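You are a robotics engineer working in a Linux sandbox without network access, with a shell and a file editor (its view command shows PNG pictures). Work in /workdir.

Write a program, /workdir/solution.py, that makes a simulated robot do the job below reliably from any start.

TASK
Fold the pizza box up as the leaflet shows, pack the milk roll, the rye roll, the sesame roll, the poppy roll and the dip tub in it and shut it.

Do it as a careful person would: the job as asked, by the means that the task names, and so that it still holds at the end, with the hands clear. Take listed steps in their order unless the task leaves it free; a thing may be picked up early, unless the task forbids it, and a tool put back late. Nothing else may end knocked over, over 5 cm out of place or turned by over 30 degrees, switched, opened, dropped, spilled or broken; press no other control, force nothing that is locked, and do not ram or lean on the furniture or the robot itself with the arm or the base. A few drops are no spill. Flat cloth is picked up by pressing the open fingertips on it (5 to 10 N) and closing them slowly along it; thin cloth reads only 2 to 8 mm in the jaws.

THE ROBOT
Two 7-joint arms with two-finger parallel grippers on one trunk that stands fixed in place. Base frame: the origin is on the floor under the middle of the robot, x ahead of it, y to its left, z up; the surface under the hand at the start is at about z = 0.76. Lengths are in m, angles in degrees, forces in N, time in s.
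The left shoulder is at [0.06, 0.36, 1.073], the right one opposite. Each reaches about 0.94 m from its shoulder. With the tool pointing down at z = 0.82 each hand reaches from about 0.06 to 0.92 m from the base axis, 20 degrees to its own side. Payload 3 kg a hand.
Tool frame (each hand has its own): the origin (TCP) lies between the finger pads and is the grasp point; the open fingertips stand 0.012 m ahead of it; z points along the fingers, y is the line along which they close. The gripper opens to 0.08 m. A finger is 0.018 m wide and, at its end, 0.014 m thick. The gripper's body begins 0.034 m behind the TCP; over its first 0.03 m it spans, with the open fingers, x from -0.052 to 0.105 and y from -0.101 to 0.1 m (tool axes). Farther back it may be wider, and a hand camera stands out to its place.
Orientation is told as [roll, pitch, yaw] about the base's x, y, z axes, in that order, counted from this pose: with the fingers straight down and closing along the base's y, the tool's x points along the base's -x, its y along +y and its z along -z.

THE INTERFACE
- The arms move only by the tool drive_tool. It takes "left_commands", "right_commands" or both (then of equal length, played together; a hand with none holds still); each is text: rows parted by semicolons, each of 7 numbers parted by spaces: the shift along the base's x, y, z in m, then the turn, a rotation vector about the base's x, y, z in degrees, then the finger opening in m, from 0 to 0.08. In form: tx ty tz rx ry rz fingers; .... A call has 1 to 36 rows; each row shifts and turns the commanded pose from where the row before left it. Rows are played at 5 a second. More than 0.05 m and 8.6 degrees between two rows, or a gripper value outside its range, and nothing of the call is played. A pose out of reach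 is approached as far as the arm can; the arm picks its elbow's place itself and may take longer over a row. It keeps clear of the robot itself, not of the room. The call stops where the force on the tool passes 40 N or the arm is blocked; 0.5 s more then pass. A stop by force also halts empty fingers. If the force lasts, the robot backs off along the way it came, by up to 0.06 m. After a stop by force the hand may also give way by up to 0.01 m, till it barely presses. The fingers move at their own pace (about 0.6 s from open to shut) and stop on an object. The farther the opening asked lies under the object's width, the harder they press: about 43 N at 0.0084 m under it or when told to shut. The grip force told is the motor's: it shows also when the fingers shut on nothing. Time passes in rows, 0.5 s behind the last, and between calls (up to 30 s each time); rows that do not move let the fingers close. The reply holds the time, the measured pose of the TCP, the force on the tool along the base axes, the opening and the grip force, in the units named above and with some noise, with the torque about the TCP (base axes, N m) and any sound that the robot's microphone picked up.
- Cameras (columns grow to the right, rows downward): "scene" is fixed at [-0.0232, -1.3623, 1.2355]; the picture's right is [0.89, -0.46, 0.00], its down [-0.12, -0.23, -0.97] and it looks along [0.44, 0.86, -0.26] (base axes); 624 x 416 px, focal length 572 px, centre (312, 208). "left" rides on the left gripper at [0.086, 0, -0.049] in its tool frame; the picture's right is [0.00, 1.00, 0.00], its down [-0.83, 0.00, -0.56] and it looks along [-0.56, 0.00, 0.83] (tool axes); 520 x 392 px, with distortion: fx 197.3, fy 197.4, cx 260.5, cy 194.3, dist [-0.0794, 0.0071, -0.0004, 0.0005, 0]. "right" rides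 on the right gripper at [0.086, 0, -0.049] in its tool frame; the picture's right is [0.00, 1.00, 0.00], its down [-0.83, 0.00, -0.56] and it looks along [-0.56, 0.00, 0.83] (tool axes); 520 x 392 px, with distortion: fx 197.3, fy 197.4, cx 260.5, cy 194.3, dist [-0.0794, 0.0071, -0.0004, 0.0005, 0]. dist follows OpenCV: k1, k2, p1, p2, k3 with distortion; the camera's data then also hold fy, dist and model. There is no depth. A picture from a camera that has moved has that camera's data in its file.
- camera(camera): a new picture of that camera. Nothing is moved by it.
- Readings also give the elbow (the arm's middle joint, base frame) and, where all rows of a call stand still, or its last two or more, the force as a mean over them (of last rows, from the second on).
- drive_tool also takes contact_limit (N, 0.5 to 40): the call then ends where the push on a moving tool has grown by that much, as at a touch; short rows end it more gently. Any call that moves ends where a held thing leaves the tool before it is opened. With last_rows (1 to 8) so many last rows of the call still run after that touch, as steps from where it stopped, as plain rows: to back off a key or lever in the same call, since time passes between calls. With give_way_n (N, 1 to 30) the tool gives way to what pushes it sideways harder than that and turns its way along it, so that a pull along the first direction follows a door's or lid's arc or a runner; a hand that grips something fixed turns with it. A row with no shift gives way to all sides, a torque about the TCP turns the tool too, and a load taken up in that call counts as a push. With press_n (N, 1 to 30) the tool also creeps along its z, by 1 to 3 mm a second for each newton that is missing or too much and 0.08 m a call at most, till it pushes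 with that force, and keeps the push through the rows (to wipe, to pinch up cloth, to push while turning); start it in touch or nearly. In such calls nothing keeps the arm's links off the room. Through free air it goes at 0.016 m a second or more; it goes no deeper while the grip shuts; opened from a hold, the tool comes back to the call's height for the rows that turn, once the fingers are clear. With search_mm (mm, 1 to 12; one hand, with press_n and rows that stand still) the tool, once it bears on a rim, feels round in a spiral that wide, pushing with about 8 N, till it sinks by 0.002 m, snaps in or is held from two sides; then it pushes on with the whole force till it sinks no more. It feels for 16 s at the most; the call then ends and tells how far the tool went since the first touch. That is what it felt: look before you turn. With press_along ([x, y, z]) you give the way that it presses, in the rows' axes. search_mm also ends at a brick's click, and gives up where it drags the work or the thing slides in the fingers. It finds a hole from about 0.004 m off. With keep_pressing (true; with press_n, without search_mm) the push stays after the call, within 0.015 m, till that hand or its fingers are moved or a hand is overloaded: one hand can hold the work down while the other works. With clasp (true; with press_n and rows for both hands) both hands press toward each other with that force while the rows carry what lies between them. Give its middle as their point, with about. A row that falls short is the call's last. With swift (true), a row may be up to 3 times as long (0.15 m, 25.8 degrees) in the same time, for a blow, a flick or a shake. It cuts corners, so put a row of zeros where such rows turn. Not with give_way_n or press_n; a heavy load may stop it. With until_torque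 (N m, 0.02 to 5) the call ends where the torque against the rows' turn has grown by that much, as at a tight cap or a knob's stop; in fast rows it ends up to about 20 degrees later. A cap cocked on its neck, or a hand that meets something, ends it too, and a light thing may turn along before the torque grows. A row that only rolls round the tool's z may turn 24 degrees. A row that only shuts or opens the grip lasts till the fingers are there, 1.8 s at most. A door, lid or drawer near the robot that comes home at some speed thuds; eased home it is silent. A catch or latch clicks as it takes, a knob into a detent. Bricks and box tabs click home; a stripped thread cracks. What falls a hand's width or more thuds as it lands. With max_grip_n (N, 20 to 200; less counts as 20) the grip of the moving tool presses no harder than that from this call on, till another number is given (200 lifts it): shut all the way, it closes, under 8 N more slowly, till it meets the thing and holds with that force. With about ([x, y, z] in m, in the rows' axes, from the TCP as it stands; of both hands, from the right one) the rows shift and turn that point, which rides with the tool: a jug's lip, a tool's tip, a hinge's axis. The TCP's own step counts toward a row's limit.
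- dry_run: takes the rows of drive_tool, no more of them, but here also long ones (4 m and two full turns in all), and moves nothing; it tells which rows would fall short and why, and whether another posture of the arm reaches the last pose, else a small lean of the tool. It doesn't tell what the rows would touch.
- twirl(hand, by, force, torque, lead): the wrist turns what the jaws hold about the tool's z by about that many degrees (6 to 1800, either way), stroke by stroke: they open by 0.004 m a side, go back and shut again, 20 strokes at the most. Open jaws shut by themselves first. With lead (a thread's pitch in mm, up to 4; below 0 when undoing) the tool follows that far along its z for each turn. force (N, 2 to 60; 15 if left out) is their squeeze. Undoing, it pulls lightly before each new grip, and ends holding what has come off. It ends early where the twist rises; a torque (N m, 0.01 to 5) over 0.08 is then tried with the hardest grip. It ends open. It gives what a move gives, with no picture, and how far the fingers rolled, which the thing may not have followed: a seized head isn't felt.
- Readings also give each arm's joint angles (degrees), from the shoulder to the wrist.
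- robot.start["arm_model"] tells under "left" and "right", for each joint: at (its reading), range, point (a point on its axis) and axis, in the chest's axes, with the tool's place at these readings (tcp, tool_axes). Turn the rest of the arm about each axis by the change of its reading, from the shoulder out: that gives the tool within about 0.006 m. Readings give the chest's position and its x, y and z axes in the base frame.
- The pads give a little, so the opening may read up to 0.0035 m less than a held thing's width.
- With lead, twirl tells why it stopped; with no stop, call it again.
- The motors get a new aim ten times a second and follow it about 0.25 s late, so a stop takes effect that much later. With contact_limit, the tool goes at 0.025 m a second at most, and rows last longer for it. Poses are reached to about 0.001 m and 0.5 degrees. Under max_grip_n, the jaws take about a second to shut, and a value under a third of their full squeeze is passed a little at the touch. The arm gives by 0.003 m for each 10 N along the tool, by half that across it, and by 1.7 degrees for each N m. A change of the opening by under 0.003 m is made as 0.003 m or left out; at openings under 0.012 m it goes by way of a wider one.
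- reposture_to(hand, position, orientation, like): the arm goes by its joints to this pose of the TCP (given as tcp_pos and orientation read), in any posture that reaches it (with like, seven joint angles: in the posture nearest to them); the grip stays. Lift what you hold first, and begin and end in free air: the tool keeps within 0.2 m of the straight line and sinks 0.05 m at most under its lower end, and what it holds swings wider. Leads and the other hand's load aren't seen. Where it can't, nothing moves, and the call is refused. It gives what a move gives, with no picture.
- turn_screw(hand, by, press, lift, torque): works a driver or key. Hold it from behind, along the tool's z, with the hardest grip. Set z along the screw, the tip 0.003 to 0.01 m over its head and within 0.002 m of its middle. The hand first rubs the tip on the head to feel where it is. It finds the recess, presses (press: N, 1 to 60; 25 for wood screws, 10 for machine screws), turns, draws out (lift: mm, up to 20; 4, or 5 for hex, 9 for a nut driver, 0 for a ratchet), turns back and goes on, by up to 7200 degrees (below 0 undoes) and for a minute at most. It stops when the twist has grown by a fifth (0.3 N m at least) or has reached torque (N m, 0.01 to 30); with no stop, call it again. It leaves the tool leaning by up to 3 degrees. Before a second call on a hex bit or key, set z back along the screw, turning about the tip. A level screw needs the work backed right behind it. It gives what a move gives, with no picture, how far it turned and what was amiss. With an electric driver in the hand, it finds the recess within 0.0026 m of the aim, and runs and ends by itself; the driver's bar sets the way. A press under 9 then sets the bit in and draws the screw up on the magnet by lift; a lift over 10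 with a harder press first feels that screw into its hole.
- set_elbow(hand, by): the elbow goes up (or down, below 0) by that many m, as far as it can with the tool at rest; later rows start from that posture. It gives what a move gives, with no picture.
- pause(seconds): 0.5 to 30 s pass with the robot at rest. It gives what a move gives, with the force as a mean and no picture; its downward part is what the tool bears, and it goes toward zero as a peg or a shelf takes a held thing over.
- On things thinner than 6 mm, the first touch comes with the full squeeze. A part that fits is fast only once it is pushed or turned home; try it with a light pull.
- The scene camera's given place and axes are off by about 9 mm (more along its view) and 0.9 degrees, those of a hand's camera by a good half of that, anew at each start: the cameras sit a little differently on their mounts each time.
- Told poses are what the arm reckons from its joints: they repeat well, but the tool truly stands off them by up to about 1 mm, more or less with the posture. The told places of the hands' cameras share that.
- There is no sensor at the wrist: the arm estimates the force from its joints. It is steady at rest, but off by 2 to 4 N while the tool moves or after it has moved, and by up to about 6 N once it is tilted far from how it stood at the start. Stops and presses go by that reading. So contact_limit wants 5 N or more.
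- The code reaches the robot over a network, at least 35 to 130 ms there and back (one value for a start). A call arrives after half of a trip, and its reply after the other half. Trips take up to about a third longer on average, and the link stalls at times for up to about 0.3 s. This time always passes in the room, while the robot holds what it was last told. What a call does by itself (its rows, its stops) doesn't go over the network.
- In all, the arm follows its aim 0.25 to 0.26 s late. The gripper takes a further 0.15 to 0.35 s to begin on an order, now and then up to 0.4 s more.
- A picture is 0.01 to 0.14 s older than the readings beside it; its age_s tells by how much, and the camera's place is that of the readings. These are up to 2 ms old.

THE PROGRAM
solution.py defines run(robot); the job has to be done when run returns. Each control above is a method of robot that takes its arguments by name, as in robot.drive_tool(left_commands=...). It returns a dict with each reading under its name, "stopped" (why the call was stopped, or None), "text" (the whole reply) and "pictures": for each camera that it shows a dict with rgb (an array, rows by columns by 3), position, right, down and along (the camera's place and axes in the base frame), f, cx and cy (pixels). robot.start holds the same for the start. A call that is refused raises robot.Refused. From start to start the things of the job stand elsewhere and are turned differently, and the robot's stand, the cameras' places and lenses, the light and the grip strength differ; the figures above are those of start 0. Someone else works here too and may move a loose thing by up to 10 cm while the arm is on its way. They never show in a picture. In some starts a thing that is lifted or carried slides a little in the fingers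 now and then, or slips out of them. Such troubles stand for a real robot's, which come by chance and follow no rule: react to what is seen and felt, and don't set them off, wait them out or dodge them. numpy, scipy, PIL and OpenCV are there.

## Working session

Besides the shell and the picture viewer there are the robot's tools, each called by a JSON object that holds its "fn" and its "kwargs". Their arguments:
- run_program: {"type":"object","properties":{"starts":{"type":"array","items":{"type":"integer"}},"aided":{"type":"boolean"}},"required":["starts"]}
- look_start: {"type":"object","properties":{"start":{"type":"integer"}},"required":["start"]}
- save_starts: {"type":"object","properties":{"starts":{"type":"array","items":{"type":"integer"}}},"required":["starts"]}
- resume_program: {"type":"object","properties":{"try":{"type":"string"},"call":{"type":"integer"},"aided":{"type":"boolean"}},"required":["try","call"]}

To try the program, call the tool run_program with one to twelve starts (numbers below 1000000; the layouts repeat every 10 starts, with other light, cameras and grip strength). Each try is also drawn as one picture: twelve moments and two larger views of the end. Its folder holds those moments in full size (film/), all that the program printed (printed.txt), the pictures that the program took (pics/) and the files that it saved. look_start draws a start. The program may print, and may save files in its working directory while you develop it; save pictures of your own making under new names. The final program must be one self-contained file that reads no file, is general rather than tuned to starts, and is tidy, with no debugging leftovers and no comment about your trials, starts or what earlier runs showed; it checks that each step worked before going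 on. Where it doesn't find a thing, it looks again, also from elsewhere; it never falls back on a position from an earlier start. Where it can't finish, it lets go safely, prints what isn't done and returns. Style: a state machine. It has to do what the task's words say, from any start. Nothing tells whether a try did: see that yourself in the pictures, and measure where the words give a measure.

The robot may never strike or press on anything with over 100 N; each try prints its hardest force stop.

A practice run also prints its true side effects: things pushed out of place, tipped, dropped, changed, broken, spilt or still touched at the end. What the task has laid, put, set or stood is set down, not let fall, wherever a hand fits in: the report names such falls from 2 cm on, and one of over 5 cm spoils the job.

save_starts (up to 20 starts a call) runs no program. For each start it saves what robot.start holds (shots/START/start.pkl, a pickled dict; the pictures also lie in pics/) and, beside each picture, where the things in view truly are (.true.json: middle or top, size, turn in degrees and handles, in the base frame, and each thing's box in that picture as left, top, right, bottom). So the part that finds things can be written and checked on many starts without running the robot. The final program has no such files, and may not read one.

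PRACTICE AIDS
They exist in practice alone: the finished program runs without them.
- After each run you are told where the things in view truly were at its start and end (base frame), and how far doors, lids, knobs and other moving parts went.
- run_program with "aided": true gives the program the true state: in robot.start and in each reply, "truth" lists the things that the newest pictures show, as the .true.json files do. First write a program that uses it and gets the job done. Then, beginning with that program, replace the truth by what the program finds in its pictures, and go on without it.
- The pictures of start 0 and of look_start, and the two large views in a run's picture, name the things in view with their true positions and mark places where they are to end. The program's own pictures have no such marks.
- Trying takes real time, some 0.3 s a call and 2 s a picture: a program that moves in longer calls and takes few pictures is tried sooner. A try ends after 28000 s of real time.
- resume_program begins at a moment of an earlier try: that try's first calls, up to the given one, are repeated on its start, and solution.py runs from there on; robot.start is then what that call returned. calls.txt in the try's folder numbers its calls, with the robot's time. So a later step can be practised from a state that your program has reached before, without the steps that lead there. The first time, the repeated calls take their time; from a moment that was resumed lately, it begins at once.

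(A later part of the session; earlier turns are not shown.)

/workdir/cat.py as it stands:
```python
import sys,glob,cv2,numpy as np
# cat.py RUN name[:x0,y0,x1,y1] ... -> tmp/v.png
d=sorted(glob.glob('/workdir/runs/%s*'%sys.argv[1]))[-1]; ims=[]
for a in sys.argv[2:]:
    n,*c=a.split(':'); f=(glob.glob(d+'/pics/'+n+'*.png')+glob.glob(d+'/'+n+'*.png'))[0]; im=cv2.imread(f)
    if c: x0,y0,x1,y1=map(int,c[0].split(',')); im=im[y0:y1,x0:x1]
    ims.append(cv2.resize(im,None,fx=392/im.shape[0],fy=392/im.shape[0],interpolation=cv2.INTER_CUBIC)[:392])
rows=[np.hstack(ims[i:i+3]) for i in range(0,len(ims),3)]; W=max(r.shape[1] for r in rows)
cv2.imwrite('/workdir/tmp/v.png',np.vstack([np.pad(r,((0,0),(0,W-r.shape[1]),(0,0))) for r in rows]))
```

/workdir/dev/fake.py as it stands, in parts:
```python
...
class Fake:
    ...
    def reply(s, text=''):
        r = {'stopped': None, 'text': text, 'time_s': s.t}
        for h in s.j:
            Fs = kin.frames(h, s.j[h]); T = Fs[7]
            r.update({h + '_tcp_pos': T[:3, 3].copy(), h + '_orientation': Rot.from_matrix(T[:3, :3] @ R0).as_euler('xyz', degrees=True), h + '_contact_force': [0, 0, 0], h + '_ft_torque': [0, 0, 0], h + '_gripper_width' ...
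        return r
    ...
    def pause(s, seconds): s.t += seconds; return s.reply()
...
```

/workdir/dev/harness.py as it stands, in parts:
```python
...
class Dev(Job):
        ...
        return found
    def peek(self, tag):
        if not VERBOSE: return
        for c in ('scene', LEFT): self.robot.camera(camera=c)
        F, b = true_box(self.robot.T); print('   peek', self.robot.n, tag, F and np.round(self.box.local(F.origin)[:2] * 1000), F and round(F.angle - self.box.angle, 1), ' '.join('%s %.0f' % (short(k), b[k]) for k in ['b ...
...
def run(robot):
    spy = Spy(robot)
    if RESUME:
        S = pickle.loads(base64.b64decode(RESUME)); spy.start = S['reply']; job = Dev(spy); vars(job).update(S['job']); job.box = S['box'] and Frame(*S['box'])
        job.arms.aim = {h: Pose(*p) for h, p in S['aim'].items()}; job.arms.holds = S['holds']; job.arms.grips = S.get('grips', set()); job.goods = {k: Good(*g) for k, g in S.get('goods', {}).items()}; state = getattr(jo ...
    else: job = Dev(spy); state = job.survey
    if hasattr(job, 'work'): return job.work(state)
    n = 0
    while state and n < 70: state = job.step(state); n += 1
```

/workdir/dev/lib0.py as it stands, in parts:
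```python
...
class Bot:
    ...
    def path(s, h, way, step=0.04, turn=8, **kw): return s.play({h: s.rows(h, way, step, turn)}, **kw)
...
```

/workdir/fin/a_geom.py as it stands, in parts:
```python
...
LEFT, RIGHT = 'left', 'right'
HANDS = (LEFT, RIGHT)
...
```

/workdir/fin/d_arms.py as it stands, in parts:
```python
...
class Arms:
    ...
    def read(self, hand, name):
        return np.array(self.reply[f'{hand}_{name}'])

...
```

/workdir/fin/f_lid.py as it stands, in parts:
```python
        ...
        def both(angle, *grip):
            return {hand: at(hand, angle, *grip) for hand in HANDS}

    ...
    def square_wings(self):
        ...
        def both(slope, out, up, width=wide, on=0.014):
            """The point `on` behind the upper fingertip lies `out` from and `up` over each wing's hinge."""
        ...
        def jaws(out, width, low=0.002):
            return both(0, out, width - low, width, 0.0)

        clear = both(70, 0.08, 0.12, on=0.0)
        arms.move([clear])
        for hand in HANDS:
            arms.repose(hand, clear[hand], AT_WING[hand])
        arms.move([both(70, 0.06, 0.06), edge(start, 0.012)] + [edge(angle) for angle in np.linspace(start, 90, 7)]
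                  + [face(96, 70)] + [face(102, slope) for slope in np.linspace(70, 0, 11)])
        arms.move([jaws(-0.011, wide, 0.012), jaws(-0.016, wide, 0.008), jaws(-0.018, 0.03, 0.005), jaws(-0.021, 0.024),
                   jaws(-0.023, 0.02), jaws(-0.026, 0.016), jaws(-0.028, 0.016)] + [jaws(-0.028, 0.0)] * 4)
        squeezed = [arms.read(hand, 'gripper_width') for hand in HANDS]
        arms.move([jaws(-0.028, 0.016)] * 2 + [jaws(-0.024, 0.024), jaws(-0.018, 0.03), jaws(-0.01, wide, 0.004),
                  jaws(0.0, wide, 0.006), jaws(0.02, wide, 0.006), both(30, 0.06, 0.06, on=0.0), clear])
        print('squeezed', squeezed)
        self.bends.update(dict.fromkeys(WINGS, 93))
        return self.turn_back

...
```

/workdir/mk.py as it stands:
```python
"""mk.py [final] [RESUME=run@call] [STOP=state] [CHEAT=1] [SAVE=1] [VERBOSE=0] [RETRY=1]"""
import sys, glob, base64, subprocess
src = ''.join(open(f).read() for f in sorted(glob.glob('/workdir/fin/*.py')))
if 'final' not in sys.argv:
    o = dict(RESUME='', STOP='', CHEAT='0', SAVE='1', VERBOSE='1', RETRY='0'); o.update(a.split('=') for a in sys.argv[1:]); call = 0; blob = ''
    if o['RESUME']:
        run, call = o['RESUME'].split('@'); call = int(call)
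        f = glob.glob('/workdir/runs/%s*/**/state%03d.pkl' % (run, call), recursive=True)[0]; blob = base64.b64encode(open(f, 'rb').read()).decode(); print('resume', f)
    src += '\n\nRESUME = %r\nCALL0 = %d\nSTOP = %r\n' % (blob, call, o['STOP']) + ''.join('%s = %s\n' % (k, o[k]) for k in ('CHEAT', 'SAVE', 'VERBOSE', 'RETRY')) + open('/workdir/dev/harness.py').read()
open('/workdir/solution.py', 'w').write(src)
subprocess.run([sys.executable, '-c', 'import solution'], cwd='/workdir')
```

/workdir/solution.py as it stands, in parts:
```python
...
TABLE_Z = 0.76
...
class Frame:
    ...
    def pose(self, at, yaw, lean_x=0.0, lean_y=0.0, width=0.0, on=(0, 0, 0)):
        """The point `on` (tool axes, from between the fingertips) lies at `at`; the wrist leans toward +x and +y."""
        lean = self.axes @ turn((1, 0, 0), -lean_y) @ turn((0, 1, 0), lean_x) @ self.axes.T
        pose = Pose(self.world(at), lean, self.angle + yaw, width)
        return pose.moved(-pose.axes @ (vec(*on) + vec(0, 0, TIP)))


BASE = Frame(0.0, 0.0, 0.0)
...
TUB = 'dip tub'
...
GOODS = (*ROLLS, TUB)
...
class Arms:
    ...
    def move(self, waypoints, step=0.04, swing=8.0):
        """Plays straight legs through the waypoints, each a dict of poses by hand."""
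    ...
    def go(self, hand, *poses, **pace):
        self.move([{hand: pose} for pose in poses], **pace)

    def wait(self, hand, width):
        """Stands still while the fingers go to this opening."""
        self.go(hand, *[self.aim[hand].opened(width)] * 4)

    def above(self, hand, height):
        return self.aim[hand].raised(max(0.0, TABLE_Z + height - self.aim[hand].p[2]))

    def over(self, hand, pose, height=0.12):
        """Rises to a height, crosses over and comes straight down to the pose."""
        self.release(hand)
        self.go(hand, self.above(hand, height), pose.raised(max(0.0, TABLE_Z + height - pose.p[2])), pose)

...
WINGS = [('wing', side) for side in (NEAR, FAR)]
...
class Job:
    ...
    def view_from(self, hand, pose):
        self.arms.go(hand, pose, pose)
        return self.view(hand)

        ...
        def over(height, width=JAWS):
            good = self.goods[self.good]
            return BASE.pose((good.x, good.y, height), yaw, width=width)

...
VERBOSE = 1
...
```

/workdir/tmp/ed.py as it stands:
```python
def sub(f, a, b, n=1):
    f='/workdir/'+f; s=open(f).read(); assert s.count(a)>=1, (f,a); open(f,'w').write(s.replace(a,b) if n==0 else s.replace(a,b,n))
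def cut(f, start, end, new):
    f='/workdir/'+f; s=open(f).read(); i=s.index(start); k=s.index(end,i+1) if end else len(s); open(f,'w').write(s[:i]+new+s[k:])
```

{"fn": "run_program", "kwargs": {"starts": [3], "aided": true}}

```text
start 3: the program ran to its end; ended at 749 s after 434 calls; force stops 0; side effects: none; picture: runs/047_start3/film.png
truly, at the start (base frame, m): pizza box middle [0.608, -0.288, 0.761], turned -171.0 degrees; milk roll middle [0.47, 0.145, 0.782], turned -77.0 degrees; pizza box inside top [0.608, -0.29, 0.763], turned -171.0 degrees; rye roll middle [0.488, 0.063, 0.781], turned -52.0 degrees; sesame roll middle [0.554, 0.164, 0.781], turned -27.0 degrees; poppy roll middle [0.572, 0.082, 0.781], turned -2.0 degrees; dip tub middle [0.671, 0.062, 0.773], turned -99.0 degrees; pizza box back wall middle [0.628, -0.41, 0.761], turned to -0.0 degrees (shut 90.0, open 0.0); pizza box left side middle [0.725, -0.269, 0.761], turned to 0.0 degrees (shut 90.0, open 0.0); pizza box right side middle [0.491, -0.307, 0.761], turned to 0.0 degrees (shut 90.0, open 0.0); pizza box left back ear middle [0.744, -0.39, 0.761], turned to 0.0 degrees (shut 90.0, open 0.0); pizza box front wall middle [0.588, -0.166, 0.761], turned to -0.0 degrees (shut 90.0, open 0.0); pizza box right back ear middle [0.511, -0.428, 0.761], turned to 0.0 degrees (shut 90.0, open 0.0); pizza box wall top middle [0.583, -0.137, 0.761], turned to -0.0 degrees (shut 90.0, open 0.0); pizza box left front ear middle [0.705, -0.148, 0.761], turned to -0.0 degrees (shut 90.0, open 0.0); pizza box right front ear middle [0.472, -0.186, 0.761], turned to -0.0 degrees (shut 90.0, open 0.0)
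truly, at the end (base frame, m): pizza box wall top middle [0.523, -0.03, 0.815], turned to 88.0 degrees (shut 90.0, open 0.0); pizza box front wall middle [0.523, -0.026, 0.788], turned to 89.5 degrees (shut 90.0, open 0.0); pizza box inner wall middle [0.523, -0.033, 0.789], turned to 91.2 degrees (shut 90.0, open 0.0); pizza box lid flap middle [0.523, -0.038, 0.789], turned to 86.4 degrees (shut 90.0, open 0.0); pizza box back wall middle [0.523, -0.221, 0.788], turned to 87.7 degrees (shut 90.0, open 0.0); pizza box lid middle [0.523, -0.13, 0.813], turned to 93.4 degrees (shut 90.0, open 0.0); bread board middle [0.521, 0.114, 0.764], turned -77.0 degrees; pizza box right side middle [0.431, -0.123, 0.788], turned to 89.6 degrees (shut 90.0, open 0.0); pizza box left side middle [0.615, -0.123, 0.788], turned to 90.0 degrees (shut 90.0, open 0.0); pizza box leaflet middle [0.83, 0.16, 0.893], turned -75.0 degrees
truly, parts that move: pizza box back wall turns from 90 (shut) to 0 (open) degrees: -0 at the start, -0.1 to 90.5 on the way, 87.7 at the end; pizza box left side turns from 90 (shut) to 0 (open) degrees: 0 at the start, -0.1 to 156.7 on the way, 90 at the end; pizza box right side turns from 90 (shut) to 0 (open) degrees: 0 at the start, 0 to 155.2 on the way, 89.6 at the end; pizza box left back ear turns from 90 (shut) to 0 (open) degrees: 0 at the start, -55.4 to 162.6 on the way, 89.5 at the end; pizza box front wall turns from 90 (shut) to 0 (open) degrees: -0 at the start, -0.2 to 90.5 on the way, 89.5 at the end; pizza box right back ear turns from 90 (shut) to 0 (open) degrees: 0 at the start, -59.3 to 161.5 on the way, 89.5 at the end; pizza box wall top turns from 90 (shut) to 0 (open) degrees: -0 at the start, -0 to 98.1 on the way, 88 at the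 end; pizza box left front ear turns from 90 (shut) to 0 (open) degrees: -0 at the start, -64.3 to 162.7 on the way, 89.6 at the end
6 flap t415
@223 wings t433
@236 square_wings t475
squeezed [array(0.0073), array(0.008)]
@242 turn_back t493
   look 247 (0.606 -0.107 -110.1) err 103.9 44.8 3.7 | 
   look 258 (0.517 -0.125 0.0) err -0.6 0.7 0.0 | bw 24/? flap 47/42 wn 96/93 wf 86/86
@258 find_good t527
@261 grasp t531
   ! 272 stopped in row 2 (left hand): the held thing left the tool; the commanded pose is now the measured one
   grip milk roll 0.0461 0.0455 1.5 -77
@273 stow t544
   carried 0.0455 1.0
   lies milk roll [ 0. -0.] floor 0.003 tilt 0 yaw 0
@279 find_good t554
@282 grasp t557
   grip rye roll 0.0492 0.0485 3.2 -52
@292 stow t569
   carried 0.0485 3.8
   lies rye roll [ 1. -0.] floor 0.003 tilt 0 yaw -1
@298 find_good t578
@301 grasp t582
   ! 312 stopped in row 2 (left hand): the held thing left the tool; the commanded pose is now the measured one
   grip sesame roll 0.0461 0.046 1.6 -27
@313 stow t595
   carried 0.0457 1.1
   lies sesame roll [-0. -0.] floor 0.003 tilt 0 yaw -1
@319 find_good t604
@322 grasp t607
   grip poppy roll 0.0492 0.0478 1.5 -2
@332 stow t617
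   carried 0.0503 0.1
   lies poppy roll [ 85. 157.] floor 0.008 tilt 0 yaw -2
@338 find_good t627
@341 grasp t631
   ! 352 stopped in row 2 (left hand): the held thing left the tool; the commanded pose is now the measured one
   grip poppy roll 0.0461 0.0457 1.6 -2
@353 stow t642
   carried 0.0457 1.0
   lies poppy roll [1. 1.] floor 0.003 tilt 0 yaw 0
@359 find_good t652
@362 grasp t656
   grip dip tub 0.0492 0.0515 20.1 -15
@372 stow t666
   ! 373 stopped in row 2 (left hand): the held thing left the tool; the commanded pose is now the measured one
   carried 0.0478 0.1
   lies dip tub [155. 193.] floor 0.0 tilt 0 yaw -3
@379 find_good t675
@382 grasp t679
   grip dip tub 0.0492 0.0515 6.1 -15
@392 stow t688
   carried 0.0515 5.4
   lies dip tub [ 0. -0.] floor 0.003 tilt 0 yaw -8
@398 find_good t698
@398 raise_lid t698
   look 403 (0.517 -0.125 0.0) err -0.5 0.4 0.1 | bw 24/? flap 47/42 wn 96/93 wf 86/86
@409 tuck_flap t722
   peek 414 65 [6. 1.] -0.1 bw 90 lid 63 flap 50 wn 93 wf 88 [ 2. -1.  0.] [-2. -4.  3.]
   peek 417 flap in [7. 0.] -0.2 bw 89 lid 65 flap 108 wn 93 [ 0.  4. -1.] [-2. -5.  1.]
   peek 420 72 [7. 0.] -0.2 bw 88 lid 72 flap 106 wn 93 [ 2.  3. -0.] [-2. -4.  3.]
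   peek 423 80 [6. 0.] -0.2 bw 87 lid 82 flap 93 wn 93 [ 2.  3. -1.] [-2. -5.  4.]
   peek 427 pressed [6. 1.] 0.0 bw 88 lid 93 flap 86 wn 92 [0. 1. 0.] [-2. -2. -1.]
   look 434 (0.523 -0.123 0.0) err 0.6 -0.7 0.6 | lid 89/93
```

```bash
cd /workdir; head -48 runs/047_start3/printed.txt | cut -c1-200
```

```text
@0 survey t0
   look 15 (0.608 -0.288 9.2) err 0.6 0.9 0.1 | 
@15 place_blank t21
   look 21 (0.591 -0.287 1.7) err 0.3 1.1 -0.2 | 
@21 place_blank t33
   look 27 (0.448 -0.292 1.0) err 0.5 1.2 -0.1 | 
@27 place_blank t46
@27 start_far_side t46
   look 30 (0.448 -0.292 1.0) err 0.1 0.7 0.0 | 
   look 37 (0.448 -0.292 1.1) err -0.7 0.1 0.1 | 
   look 53 (0.471 -0.291 -1.1) err 1.0 -0.1 0.7 | sf 22/?
@53 near_side t90
   look 74 (0.473 -0.290 -2.0) err -1.4 -0.1 -0.2 | sn 90/? sf 26/? enF -30/-25 enB -27/-28
@74 far_side t126
   look 95 (0.472 -0.293 -2.8) err 1.7 0.1 0.2 | sn 86/88 sf 91/90 efF -31/-32 efB -27/-28
@95 back_ears t160
   look 106 (0.530 -0.204 0.2) err -0.3 -0.1 0.2 | sn 89/? sf 90/?
   look 120 (0.531 -0.207 -0.0) err 0.2 -0.1 0.1 | sn 87/86 sf 85/85 efB 87/86 enB 87/88
@120 front_ears t221
   look 131 (0.449 -0.205 0.0) err -0.5 0.2 -0.1 | sn 86/? sf 91/?
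   look 143 (0.450 -0.203 0.0) err -1.1 -0.4 0.1 | sn 86/? sf 84/? efF 87/86 enF 87/85
@143 square_sides t275
   look 153 (0.449 -0.204 0.0) err -0.3 0.4 -0.1 | sn 90/? sf 91/?
@153 front_wall t292
   look 166 (0.452 -0.203 -1.0) err 1.1 -0.3 0.1 | fw 40/?
@166 inner_wall t321
@171 lock_tabs t340
@184 lock_tabs t358
   look 201 (0.451 -0.203 -0.9) err -0.8 -0.1 0.3 | fw 84/90
@201 back_wall t378
   look 209 (0.642 -0.150 -90.0) err 0.4 0.3 0.4 | 
@216 flap t415
@223 wings t433
@236 square_wings t475
squeezed [array(0.0073), array(0.008)]
@242 turn_back t493
   look 247 (0.606 -0.107 -110.1) err 103.9 44.8 3.7 | 
   look 258 (0.517 -0.125 0.0) err -0.6 0.7 0.0 | bw 24/? flap 47/42 wn 96/93 wf 86/86
@258 find_good t527
@261 grasp t531
   ! 272 stopped in row 2 (left hand): the held thing left the tool; the commanded pose is now the measured one
   grip milk roll 0.0461 0.0455 1.5 -77
@273 stow t544
   carried 0.0455 1.0
   lies milk roll [ 0. -0.] floor 0.003 tilt 0 yaw 0
@279 find_good t554
@282 grasp t557
   grip rye roll 0.0492 0.0485 3.2 -52
```

View /workdir/runs/047_start3/film.png

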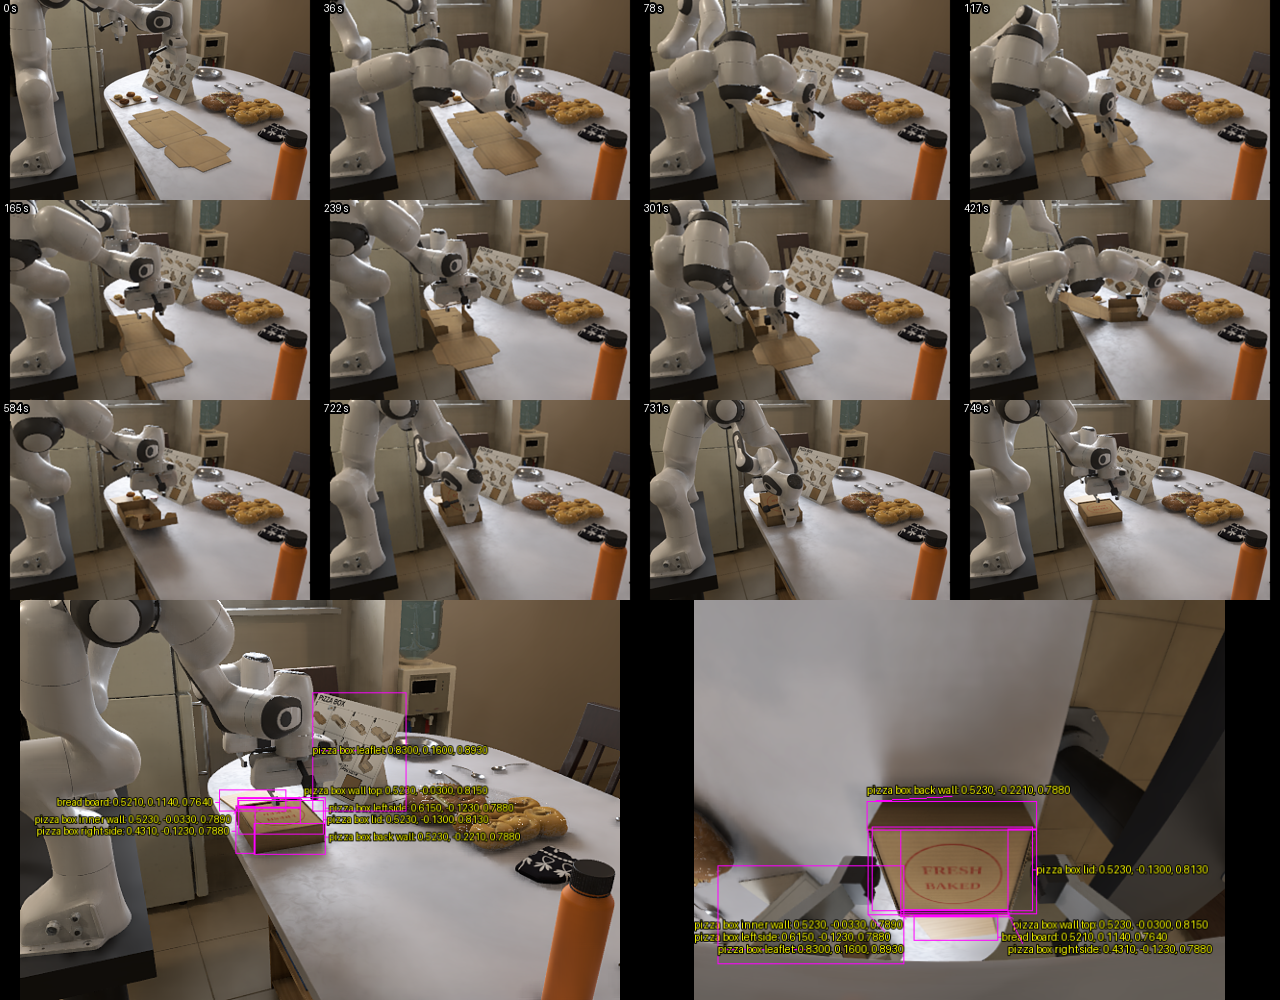

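```bash
cd /workdir; ls -la --time-style=full-iso runs/047_start3 | awk '{print $7,$9}' | sed -n '4,12p;60,70p'; ls runs/047_start3/pics | wc -l; sed -n '222,247p;366,376p' runs/047_start3/calls.txt | cut -c1-170
```

```text
00:00:00.000000000 calls.txt
03:09:31.793561401 film
00:00:00.000000000 film.png
03:02:05.387124394 goods002.pkl
03:07:31.928248101 goods261.pkl
03:07:32.894024223 goods263.pkl
03:07:34.475894429 goods266.pkl
03:07:43.021175280 goods279.pkl
03:07:44.471763463 goods282.pkl
03:02:16.634945664 state015.pkl
03:02:22.843219724 state021.pkl
03:02:29.411277832 state027.pkl
03:02:51.436142810 state053.pkl
03:03:13.998652045 state074.pkl
03:03:36.788611676 state095.pkl
03:04:13.325721299 state120.pkl
03:04:44.675576560 state143.pkl
03:04:53.745763139 state153.pkl
03:05:09.769341384 state166.pkl
03:05:22.221295002 state171.pkl
160
222 431.4 s drive_tool
223 433.4 s drive_tool
224 435.8 s drive_tool
225 437.9 s drive_tool
226 439.5 s drive_tool
227 442.6 s reposture_to
228 445.1 s drive_tool
229 446.3 s drive_tool
230 448.3 s drive_tool
231 450.4 s drive_tool
232 457.6 s drive_tool
233 461.6 s drive_tool
234 468.8 s drive_tool
235 472.8 s drive_tool
236 474.8 s drive_tool
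237 476.1 s drive_tool
238 477.2 s reposture_to
239 478.1 s reposture_to
240 485.0 s drive_tool
241 488.3 s drive_tool
242 492.9 s drive_tool
243 496.9 s drive_tool
244 499.0 s reposture_to
245 502.7 s reposture_to
246 502.8 s camera
247 502.8 s camera
366 659.3 s drive_tool
367 659.4 s camera
368 661.0 s drive_tool
369 662.1 s drive_tool
370 663.6 s drive_tool
371 664.6 s drive_tool
372 665.6 s drive_tool
373 666.8 s drive_tool
374 667.5 s drive_tool
375 670.5 s drive_tool
376 672.3 s drive_tool
```

```bash
cd /workdir; python - <<'E'
exec(open('/workdir/tmp/ed.py').read())
sub('mk.py',"RETRY='0')","RETRY='0', TRACE='0')")
sub('mk.py',"('CHEAT', 'SAVE', 'VERBOSE', 'RETRY')","('CHEAT', 'SAVE', 'VERBOSE', 'RETRY', 'TRACE')")
sub('dev/harness.py','''    if hasattr(job, 'work')''','''    if TRACE:
        play = job.arms.play
        def traced(hands, path):
            done = 0
            for i in range(0, len(path), TRACE):
                done += play(hands, path[i:i + TRACE])
                if job.arms.reply['stopped']: break
                job.peek('%s %d/%d w %.4f %.4f' % (''.join(h[0] for h in hands), done, len(path), *[job.arms.read(h, 'gripper_width') for h in HANDS]), ('scene',))
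            return done
        job.arms.play = traced
    if hasattr(job, 'work')''')
sub('dev/harness.py','''    def peek(self, tag):
        if not VERBOSE: return
        for c in ('scene', LEFT): self.robot.camera(camera=c)''','''    def peek(self, tag, cameras=('scene', LEFT)):
        if not VERBOSE: return
        for c in cameras: self.robot.camera(camera=c)''')
E
python mk.py CHEAT=1 RESUME=047@223 STOP=turn_back TRACE=9
```

```text
resume /workdir/runs/047_start3/state223.pkl
```

{"fn": "resume_program", "kwargs": {"try": "047_start3", "call": 223, "aided": true}}

```text
start 3: the program ran to its end; ended at 504 s after 63 calls; force stops 0; side effects: roll box lid is still touched; picture: runs/048_start3/film.png
truly, at the start (base frame, m): pizza box middle [0.608, -0.288, 0.761], turned -171.0 degrees; milk roll middle [0.47, 0.145, 0.782], turned -77.0 degrees; pizza box inside top [0.608, -0.29, 0.763], turned -171.0 degrees; rye roll middle [0.488, 0.063, 0.781], turned -52.0 degrees; sesame roll middle [0.554, 0.164, 0.781], turned -27.0 degrees; poppy roll middle [0.572, 0.082, 0.781], turned -2.0 degrees; dip tub middle [0.671, 0.062, 0.773], turned -99.0 degrees; pizza box back wall middle [0.628, -0.41, 0.761], turned to -0.0 degrees (shut 90.0, open 0.0); pizza box left side middle [0.725, -0.269, 0.761], turned to 0.0 degrees (shut 90.0, open 0.0); pizza box right side middle [0.491, -0.307, 0.761], turned to 0.0 degrees (shut 90.0, open 0.0); pizza box left back ear middle [0.744, -0.39, 0.761], turned to 0.0 degrees (shut 90.0, open 0.0); pizza box front wall middle [0.588, -0.166, 0.761], turned to -0.0 degrees (shut 90.0, open 0.0); pizza box right back ear middle [0.511, -0.428, 0.761], turned to 0.0 degrees (shut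 90.0, open 0.0); pizza box wall top middle [0.583, -0.137, 0.761], turned to -0.0 degrees (shut 90.0, open 0.0); pizza box left front ear middle [0.705, -0.148, 0.761], turned to -0.0 degrees (shut 90.0, open 0.0); pizza box right front ear middle [0.472, -0.186, 0.761], turned to -0.0 degrees (shut 90.0, open 0.0)
truly, at the end (base frame, m): pizza box middle [0.593, -0.081, 0.778], turned 70.0 degrees; milk roll middle [0.47, 0.145, 0.782], turned -77.0 degrees; pizza box inside top [0.592, -0.081, 0.78], turned 70.0 degrees; rye roll middle [0.488, 0.063, 0.781], turned -52.0 degrees; sesame roll middle [0.554, 0.164, 0.781], turned -27.0 degrees; poppy roll middle [0.572, 0.082, 0.781], turned -2.0 degrees; dip tub middle [0.671, 0.062, 0.773], turned -99.0 degrees; pizza box lid flap middle [0.355, -0.015, 0.986], turned to 49.5 degrees (shut 90.0, open 0.0); pizza box right lid wing middle [0.452, 0.047, 0.92], turned to 96.1 degrees (shut 90.0, open 0.0); pizza box lid middle [0.41, -0.026, 0.895], turned to 1.0 degrees (shut 90.0, open 0.0); pizza box left lid wing middle [0.392, -0.114, 0.902], turned to 87.2 degrees (shut 90.0, open 0.0); pizza box back wall middle [0.486, -0.044, 0.806], turned to 44.1 degrees (shut 90.0, open 0.0); pizza box right back ear middle [0.528, 0.006, 0.819], turned to 87.9 degrees (shut 90.0, open 0.0); pizza box left back ear middle [0.484, -0.11, 0.806], turned to 86.8 degrees (shut 90.0, open 0.0); bread board middle [0.521, 0.114, 0.764], turned -77.0 degrees; pizza box right side middle [0.626, 0.001, 0.814], turned to 89.4 degrees (shut 90.0, open 0.0)
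truly, parts that move: pizza box back wall turns from 90 (shut) to 0 (open) degrees: -0 at the start, -0.1 to 44.1 on the way, 44.1 at the end; pizza box left side turns from 90 (shut) to 0 (open) degrees: 0 at the start, -0.1 to 156.7 on the way, 90.1 at the end; pizza box right side turns from 90 (shut) to 0 (open) degrees: 0 at the start, 0 to 155.2 on the way, 89.4 at the end; pizza box left back ear turns from 90 (shut) to 0 (open) degrees: 0 at the start, -55.4 to 162.6 on the way, 86.8 at the end; pizza box front wall turns from 90 (shut) to 0 (open) degrees: -0 at the start, -0.2 to 90.5 on the way, 89.5 at the end; pizza box right back ear turns from 90 (shut) to 0 (open) degrees: 0 at the start, -59.3 to 161.5 on the way, 87.9 at the end; pizza box wall top turns from 90 (shut) to 0 (open) degrees: -0 at the start, -0 to 98.1 on the way, 88.1 at the end; pizza box left front ear turns from 90 (shut) to 0 (open) degrees: -0 at the start, -64.3 to 162.7 on the way, 89.6 at the end
[-0. -0.] 0.2 bw 26 lid -0 flap 50 wn 57 wf 0 [ 5. -0. -0.] [-4. -6. -0.]
   peek 244 l 27/33 w 0.0027 0.0027 [-0.  0.] 0.1 bw 25 lid 1 flap 50 wn 88 wf 0 [ 4. -1.  1.] [-4. -3. -0.]
   peek 246 l 33/33 w 0.0027 0.0027 [-1.  0.] 0.2 bw 25 lid 0 flap 50 wn 108 wf 0 [ 1. -2.  2.] [-4. -2. -0.]
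   peek 248 l 9/17 w 0.0027 0.0027 [-1.  0.] 0.2 bw 24 lid 2 flap 50 wn 82 wf -0 [ 2. -2.  0.] [-4. -3. -0.]
   peek 250 l 17/17 w 0.0027 0.0027 [-0.  0.] 0.1 bw 25 lid 0 flap 50 wn 54 wf -0 [ 2. -1. -1.] [-4. -3. -0.]
   peek 252 r 9/33 w 0.0027 0.0030 [-1.  1.] 0.9 bw 25 lid 0 flap 50 wn 55 wf 24 [ 3. -1. -3.] [-1. -4.  0.]
   peek 254 r 18/33 w 0.0027 0.0030 [-1.  1.] 0.8 bw 25 lid 1 flap 50 wn 55 wf 56 [ 2. -1. -2.] [-0. -2. -0.]
   peek 256 r 27/33 w 0.0027 0.0027 [-2.  1.] 0.7 bw 25 lid 1 flap 50 wn 55 wf 88 [ 3.  1. -1.] [ 0. -1. -1.]
   peek 258 r 33/33 w 0.0027 0.0030 [-2.  1.] 0.8 bw 26 lid 0 flap 50 wn 53 wf 108 [ 5.  4. -2.] [ 0. -1.  1.]
   peek 260 r 9/17 w 0.0027 0.0027 [-1.  1.] 0.7 bw 26 lid -0 flap 50 wn 54 wf 81 [ 4.  2. -1.] [0. 0. 0.]
   peek 262 r 17/17 w 0.0027 0.0027 [-0.  0.] 0.1 bw 26 lid -0 flap 50 wn 54 wf 54 [3. 0. 1.] [-0. -3. -1.]
   peek 264 lr 5/5 w 0.0297 0.0297 [0. 0.] -0.0 bw 26 lid -1 flap 50 wn 54 wf 54 [ 2.  2. -0.] [-0. -2. -1.]
@264 square_wings t481
   peek 266 lr 3/3 w 0.0357 0.0357 [0. 0.] -0.0 bw 26 lid -1 flap 50 wn 54 wf 54 [ 2. -1. -2.] [ 1. -2. -2.]
   peek 270 lr 9/32 w 0.0352 0.0352 [-1.  1.] 0.0 bw 26 lid -1 flap 50 wn 80 wf 79 [ 2.  4. -1.] [ 0. -6. -1.]
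   peek 272 lr 18/32 w 0.0352 0.0352 [0. 2.] -0.1 bw 26 lid -2 flap 50 wn 98 wf 96 [ 3.  4. -1.] [ 0. -8.  0.]
   peek 274 lr 27/32 w 0.0355 0.0355 [-2.  2.] 0.1 bw 26 lid -2 flap 50 wn 98 wf 96 [ 2.  3. -1.] [ -3. -10.   1.]
   peek 276 lr 32/32 w 0.0357 0.0357 [-2.  2.] 0.3 bw 26 lid -2 flap 50 wn 100 wf 97 [ 3.  7. -2.] [ -3. -12.   1.]
   peek 278 lr 9/11 w 0.0073 0.0075 [-7.  2.] -1.0 bw 22 lid 4 flap 50 wn 172 wf 158 [ 3.  8. -1.] [ -2. -12.   2.]
   peek 280 lr 11/11 w 0.0073 0.0075 [-7.  2.] -1.0 bw 22 lid 4 flap 50 wn 172 wf 158 [ 4.  8. -1.] [ -2. -12.   2.]
   peek 282 lr 9/20 w 0.0365 0.0360 [-50.  -3.] -6.2 bw 29 lid -1 flap 50 wn 132 wf 87 [ 3.  2. -2.] [-3. -6. -1.]
   peek 284 lr 18/20 w 0.0360 0.0360 [-68.  -4.] -21.5 bw 42 lid 1 flap 50 wn 104 wf 87 [ 2. -1. -1.] [ 1. -3. -1.]
   peek 286 lr 20/20 w 0.0360 0.0360 [-69.  -7.] -20.2 bw 44 lid 1 flap 50 wn 96 wf 87 [ 2.  0. -2.] [ 0. -2. -1.]
squeezed [array(0.0073), array(0.0075)]
@286 turn_back t504
```

```bash
cd /workdir; ls runs/048_start3/pics | grep png | tail -12 | tr '\n' ' '; python cat.py 048 275_scene:120,130,400,330 279_scene:120,130,400,330 281_scene:120,130,400,330 283_scene:120,130,400,330 2>&1 | tail -1
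```

```text
303_scene.png 305_scene.png 307_scene.png 311_scene.png 313_scene.png 315_scene.png 317_scene.png 319_scene.png 321_scene.png 323_scene.png 325_scene.png 327_scene.png 
```

```bash
cd /workdir; python cat.py 048 313_scene:170,110,410,290 317_scene:170,110,410,290 321_scene:170,110,410,290 323_scene:170,110,410,290 325_scene:170,110,410,290 327_scene:170,110,410,290; python - <<'E'
import json,glob
print(open('/workdir/runs/048_start3/pics/321_scene.json').read()[:600])
E
```

```text
{"position": [0.1505, -1.4063, 1.3844], "right": [0.9314, -0.3639, 0.0], "down": [-0.1363, -0.349, -0.9272], "along": [0.3374, 0.8636, -0.3747], "f": 571.5, "cx": 312.0, "cy": 208.0, "age_s": 0.028}
```

View /workdir/tmp/v.png

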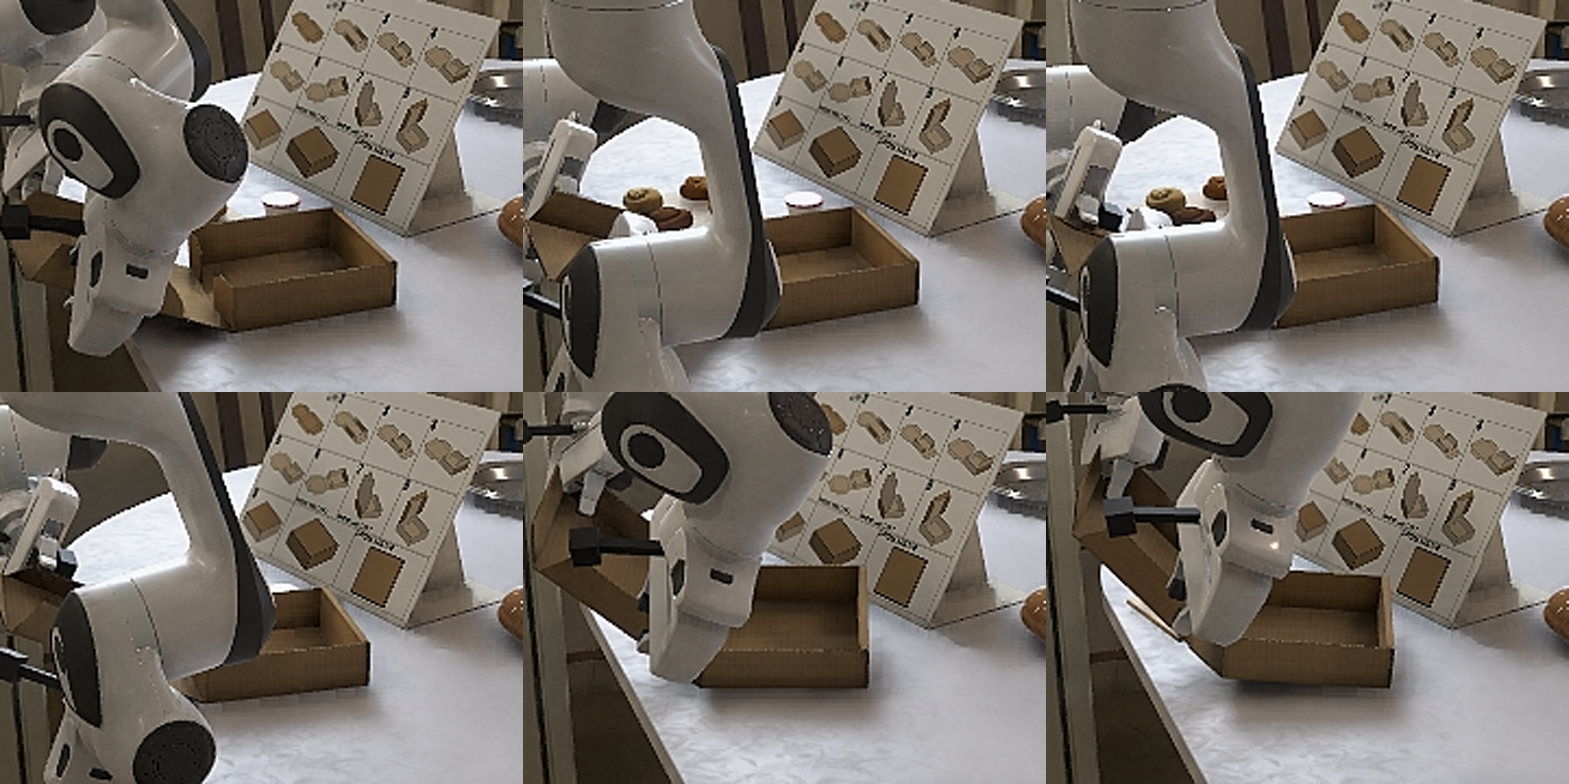

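```bash
cd /workdir; grep -h -i "grip\|roll\|tub" runs/041_start7/printed.txt runs/044_start7/printed.txt | cut -c1-220 | head -40; cat runs/041_start7/solution.py | tail -30 | cut -c1-220
```

```text
rye roll [0.487, 0.138, 0.781] [0.054, 0.05, 0.027] -65.0 25.0
poppy roll [0.573, 0.138, 0.781] [0.054, 0.05, 0.027] -15.0 -15.0
sesame roll [0.573, 0.222, 0.781] [0.054, 0.05, 0.026] -40.0 -130.0
  grip ask 0.0492 is 0.0514 f 19.6
dip tub 19.3 [-0.001 -0.004  0.016]
  grip ask 0.0492 is 0.0411 f 6.1
poppy roll 0.0 [0.018 0.243 0.021]
  grip ask 0.0492 is 0.0503 f 7.3
rye roll 7.0 [ 0.03  -0.06   0.016]
  grip ask 0.0399 is 0.0407 f 5.7
sesame roll 4.2 [-0.028  0.052  0.016]
  grip ask 0.0368 is 0.0366 f 0.0
milk roll 0.1 [-0.002  0.306  0.022]
    b.go(h, q(0, 0.07, 0.05)); joints(b)
    b.go(h, q(0, 0.07), step=0.02); look(b, 'at wing', ('scene', h)); b.go(h, *[q(0)] * 3)
    wing_turn(b, F, h, REST, 0); joints(b)
LIKE = {'out': [-35, 55, 45, 95, -45, 85, 35], 'raise': [22, 5, 20, 145, 120, 47, -65], 'wing': [-20, 15, -20, 148, 60, 98, -32]}
def lid_steps(b, F, edge, y):
    P1, P2, P3 = Frame(min(edge + 0.24, 0.65), y, -90), Frame(0.67, y, -105), Frame(0.60, y, -90)
    repose(b, R_, side_pose(F, R_, 0.03, 0.1), LIKE['out']); grip_side(b, F, R_); carry(b, F, P1); look(b, 'P1')
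    lid_up(b, P1)
    b.move([{R_: side_pose(P2, R_, 0.0), L: flap_pose(P2, REST, 0, 0, 0.07, 0.11)}], step=0.02); flap(b, P2)
    b.move([{R_: side_pose(P3, R_, 0.0), L: wing_pose(P3, L, REST, 0, 0, 0.07, 0.09)}], step=0.02); wing(b, P3, L)
    b.go(L, b.cmd[L].moved((0, 0.05, 0.03)))
    let_go(b, R_, 0.95); b.go(R_, b.cmd[R_].moved((0, -0.15, 0.03)))
    grip_side(b, P3, L, 0.95); wing(b, P3, R_)
    return P3

def run(robot):
    b = Bot(robot); F = Frame(0.599, -0.1495, -90); W = Frame(0, 0, 0)
    b.go(R_, b.cmd[R_].moved((0, -0.1, 0.03))); repose(b, R_, W.pose((0.45, -0.5, 0.25), 0, w=0.03), [10, 0, 0, 135, 0, 45, 10])
    let_go(b, L, 0.92); b.go(L, W.pose((0.5, 0.17, 0.14), 0, w=0.08))
    r = robot.camera(camera=L); T = truth(r); pickle.dump(r, open('items.pkl', 'wb'))
    for name, turn in (('rye roll', 90), ('poppy roll', 0), ('sesame roll', 90)):
        t = T[name]; yaw = (t['yaw'] + turn + 135) % 180 - 135; print(name, t['centre'], t['size'], t['yaw'], yaw)
        q = lambda w, z=0.018: W.pose((*t['centre'][:2], z), yaw, w=w)
        b.over(L, q(0.068))
        for w in np.arange(0.062, 0.04, -0.0031):
            b.go(L, q(w), q(w)); f = b.last['left_finger_force']; print('  ask %.4f is %.4f f %.1f' % (w, b.last['left_gripper_width'], f), np.round(b.force(L), 1))
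            if f > (12 if name[0] == 's' else 3): break
        robot.camera(camera=L)
        b.go(L, q(w, 0.05), step=0.01); print('  up', b.last['left_gripper_width'], b.last['left_finger_force'], truth(robot.camera(camera=L))[name]['centre'], np.round(b.force(L), 1))
        b.go(L, q(w), step=0.01); b.go(L, q(0.068), q(0.068), q(0.068), q(0.068, 0.1))
```

```bash
cd /workdir; python - <<'E'
exec(open('/workdir/tmp/ed.py').read())
sub('mk.py',"TRACE='0')","TRACE='0', EXP='')")
sub('mk.py',"open('/workdir/solution.py', 'w')","if 'final' not in sys.argv and o['EXP']: src += open('/workdir/tmp/%s.py' % o['EXP']).read()\nopen('/workdir/solution.py', 'w')")
sub('dev/harness.py',"    if TRACE:\n","    if 'exp' in globals(): job.state = 'exp'; return exp(job)\n    if TRACE:\n")
f='fin/f_lid.py'
cut(f,"        arms.move([jaws(-0.011","        self.bends.update(dict.fromkeys(WINGS, 93))",'''        arms.move([jaws(-0.011, wide, 0.012), jaws(-0.016, wide, 0.008), jaws(-0.02, 0.032, 0.005), jaws(-0.027, 0.028),
                   jaws(-0.034, 0.025), jaws(-0.04, 0.022), jaws(-0.04, 0.014)] + [jaws(-0.04, 0.0)] * 4)
        squeezed = [arms.read(hand, 'gripper_width') for hand in HANDS]
        arms.move([jaws(-0.04, width, 0.004) for width in np.linspace(0.016, 0.07, 8)] + [jaws(-0.04, 0.07, 0.009)] * 2
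                  + [jaws(0.025, 0.07, 0.009), both(30, 0.06, 0.06, on=0.0), clear], step=0.02)
        print('squeezed', squeezed)
''')
E
cat > tmp/x1.py <<'E'
def exp(job):
    arms = job.arms
    job.view_from(LEFT, BASE.pose((0.6, 0.11, 0.2), 0, width=0.068)); T = dict(job.robot.T)
    for name in GOODS:
        t = T[name]
        for turn_, w0 in ((0, 0.0555), (0, 0.054), (90, 0.0585)) if name != TUB else ((0, 0.0565), (0, 0.055), (0, 0.0535)):
            yaw = (t['yaw'] + turn_ + 135) % 180 - 135 if name != TUB else 0
            q = lambda w, z=t['foot_top_z'][0] - TABLE_Z + 0.011: BASE.pose((*t['centre'][:2], z), yaw, width=w)
            arms.over(LEFT, q(0.066), 0.07); out = []
            for w in np.arange(w0, 0.036, -0.0031):
                arms.go(LEFT, q(w), q(w)); f = float(arms.read(LEFT, 'finger_force')); a = arms.read(LEFT, 'gripper_width')
                if f > 0.6: arms.reply = job.robot.pause(seconds=1); out.append('%.1f: %.1f %.1fN > %.1f %.1fN' % (w * 1000, a * 1000, f, arms.read(LEFT, 'gripper_width') * 1000, arms.read(LEFT, 'finger_force')))
                if arms.read(LEFT, 'finger_force') > 2.6: break
            print(name[:5], turn_, ' | '.join(out))
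            arms.wait(LEFT, 0.066)
    arms.go(LEFT, arms.above(LEFT, 0.1))
E
python mk.py CHEAT=1 RESUME=047@258 EXP=x1
```

```text
resume /workdir/runs/047_start3/state258.pkl
```

{"fn": "resume_program", "kwargs": {"try": "047_start3", "call": 258, "aided": true}}

```text
start 3: the program ran to its end; ended at 761 s after 153 calls; force stops 0; side effects: none; picture: runs/049_start3/film.png
truly, at the start (base frame, m): pizza box middle [0.608, -0.288, 0.761], turned -171.0 degrees; milk roll middle [0.47, 0.145, 0.782], turned -77.0 degrees; pizza box inside top [0.608, -0.29, 0.763], turned -171.0 degrees; rye roll middle [0.488, 0.063, 0.781], turned -52.0 degrees; sesame roll middle [0.554, 0.164, 0.781], turned -27.0 degrees; poppy roll middle [0.572, 0.082, 0.781], turned -2.0 degrees; dip tub middle [0.671, 0.062, 0.773], turned -99.0 degrees; pizza box back wall middle [0.628, -0.41, 0.761], turned to -0.0 degrees (shut 90.0, open 0.0); pizza box left side middle [0.725, -0.269, 0.761], turned to 0.0 degrees (shut 90.0, open 0.0); pizza box right side middle [0.491, -0.307, 0.761], turned to 0.0 degrees (shut 90.0, open 0.0); pizza box left back ear middle [0.744, -0.39, 0.761], turned to 0.0 degrees (shut 90.0, open 0.0); pizza box front wall middle [0.588, -0.166, 0.761], turned to -0.0 degrees (shut 90.0, open 0.0); pizza box right back ear middle [0.511, -0.428, 0.761], turned to 0.0 degrees (shut 90.0, open 0.0); pizza box wall top middle [0.583, -0.137, 0.761], turned to -0.0 degrees (shut 90.0, open 0.0); pizza box left front ear middle [0.705, -0.148, 0.761], turned to -0.0 degrees (shut 90.0, open 0.0); pizza box right front ear middle [0.472, -0.186, 0.761], turned to -0.0 degrees (shut 90.0, open 0.0)
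truly, at the end (base frame, m): pizza box middle [0.517, -0.125, 0.761], turned -180.0 degrees; milk roll middle [0.47, 0.145, 0.782], turned -75.0 degrees; pizza box inside top [0.517, -0.126, 0.763], turned -180.0 degrees; rye roll middle [0.488, 0.064, 0.781], turned -52.0 degrees; sesame roll middle [0.554, 0.164, 0.781], turned -29.0 degrees; poppy roll middle [0.572, 0.082, 0.781], turned -3.0 degrees; dip tub middle [0.671, 0.062, 0.773], turned -99.0 degrees; pizza box lid flap middle [0.517, -0.448, 0.873], turned to 42.4 degrees (shut 90.0, open 0.0); pizza box lid middle [0.517, -0.354, 0.818], turned to -1.6 degrees (shut 90.0, open 0.0); pizza box right lid wing middle [0.431, -0.35, 0.839], turned to 93.1 degrees (shut 90.0, open 0.0); pizza box left lid wing middle [0.606, -0.35, 0.839], turned to 85.5 degrees (shut 90.0, open 0.0); pizza box leaflet middle [0.83, 0.16, 0.893], turned -75.0 degrees; bread board middle [0.521, 0.114, 0.764], turned -77.0 degrees; pizza box wall top middle [0.517, -0.031, 0.815], turned to 88.1 degrees (shut 90.0, open 0.0); pizza box front wall middle [0.517, -0.028, 0.788], turned to 89.5 degrees (shut 90.0, open 0.0); pizza box inner wall middle [0.517, -0.035, 0.789], turned to 91.2 degrees (shut 90.0, open 0.0)
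truly, parts that move: pizza box back wall turns from 90 (shut) to 0 (open) degrees: -0 at the start, -0 to 45.4 on the way, 24 at the end; pizza box left side turns from 90 (shut) to 0 (open) degrees: 0 at the start, 0 to 90.2 on the way, 90.1 at the end; pizza box right side turns from 90 (shut) to 0 (open) degrees: 0 at the start, 0 to 89.6 on the way, 89.6 at the end; pizza box left back ear turns from 90 (shut) to 0 (open) degrees: 0 at the start, 0 to 86.9 on the way, 85.4 at the end; pizza box front wall turns from 90 (shut) to 0 (open) degrees: -0 at the start, -0 to 89.5 on the way, 89.5 at the end; pizza box right back ear turns from 90 (shut) to 0 (open) degrees: 0 at the start, 0 to 88.4 on the way, 87.9 at the end; pizza box wall top turns from 90 (shut) to 0 (open) degrees: -0 at the start, -0 to 88.1 on the way, 88.1 at the end; pizza box left front ear turns from 90 (shut) to 0 (open) degrees: -0 at the start, -0 to 89.6 on the way, 89.6 at the end
   ! 266 stopped in row 2 (left hand): the held thing left the tool; the commanded pose is now the measured one
milk  0 49.3: 49.0 0.7N > 49.0 0.2N | 46.2: 45.5 1.0N > 45.5 1.1N | 43.1: 43.7 2.6N > 43.7 2.3N | 40.0: 41.8 4.0N > 41.8 4.1N
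   ! 278 stopped in row 2 (left hand): the held thing left the tool; the commanded pose is now the measured one
milk  0 44.7: 44.7 2.0N > 44.7 1.9N | 41.6: 42.3 3.4N > 42.5 3.5N
   ! 288 stopped in row 2 (left hand): the held thing left the tool; the commanded pose is now the measured one
   ! 291 stopped in row 2 (left hand): the held thing left the tool; the commanded pose is now the measured one
milk  90 49.2: 49.3 1.2N > 49.3 1.4N | 46.1: 46.7 1.9N > 46.7 1.7N | 43.0: 44.5 3.4N > 44.5 2.9N
rye r 0 49.3: 49.5 0.7N > 49.5 0.3N | 46.2: 47.8 5.7N > 47.8 5.0N
rye r 0 47.8: 48.8 1.7N > 48.8 2.6N | 44.7: 47.3 6.7N > 47.3 7.5N
rye r 90 52.3: 53.0 1.8N > 53.0 2.2N | 49.2: 51.2 7.4N > 51.2 7.8N
   ! 325 stopped in row 2 (left hand): the held thing left the tool; the commanded pose is now the measured one
   ! 328 stopped in row 2 (left hand): the held thing left the tool; the commanded pose is now the measured one
sesam 0 46.2: 46.0 1.1N > 46.0 2.1N | 43.1: 43.0 20.4N > 43.5 1.7N | 40.0: 41.3 3.0N > 41.0 3.5N
   ! 339 stopped in row 2 (left hand): the held thing left the tool; the commanded pose is now the measured one
sesam 0 47.8: 48.3 0.7N > 48.3 0.3N | 44.7: 44.0 2.1N > 44.0 1.6N | 41.6: 42.3 2.2N > 42.3 2.3N | 38.5: 40.3 3.4N > 40.3 4.0N
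   ! 352 stopped in row 2 (left hand): the held thing left the tool; the commanded pose is now the measured one
sesam 90 52.3: 52.5 0.9N > 52.5 0.4N | 49.2: 49.3 1.0N > 49.0 1.5N | 46.1: 46.5 3.3N > 46.5 3.3N
   ! 362 stopped in row 2 (left hand): the held thing left the tool; the commanded pose is now the measured one
   ! 365 stopped in row 2 (left hand): the held thing left the tool; the commanded pose is now the measured one
poppy 0 46.2: 46.5 1.6N > 46.5 1.2N | 43.1: 37.0 7.6N > 43.5 1.7N | 40.0: 40.0 3.4N > 40.3 3.8N
poppy 0 44.7: 45.0 1.7N > 44.7 0.9N | 41.6: 41.8 2.4N > 41.8 2.5N | 38.5: 39.5 4.1N > 39.8 4.0N
   ! 387 stopped in row 2 (left hand): the held thing left the tool; the commanded pose is now the measured one
poppy 90 52.3: 47.5 10.3N > 52.5 0.6N | 49.2: 49.0 1.7N > 49.0 1.5N | 46.1: 46.5 3.2N > 46.5 2.7N
dip t 0 50.3: 52.0 3.1N > 52.0 3.8N
dip t 0 51.9: 52.2 0.7N > 52.2 0.3N | 48.8: 51.5 20.3N > 51.5 19.6N
dip t 0 50.4: 52.0 4.5N > 52.0 3.2N
```

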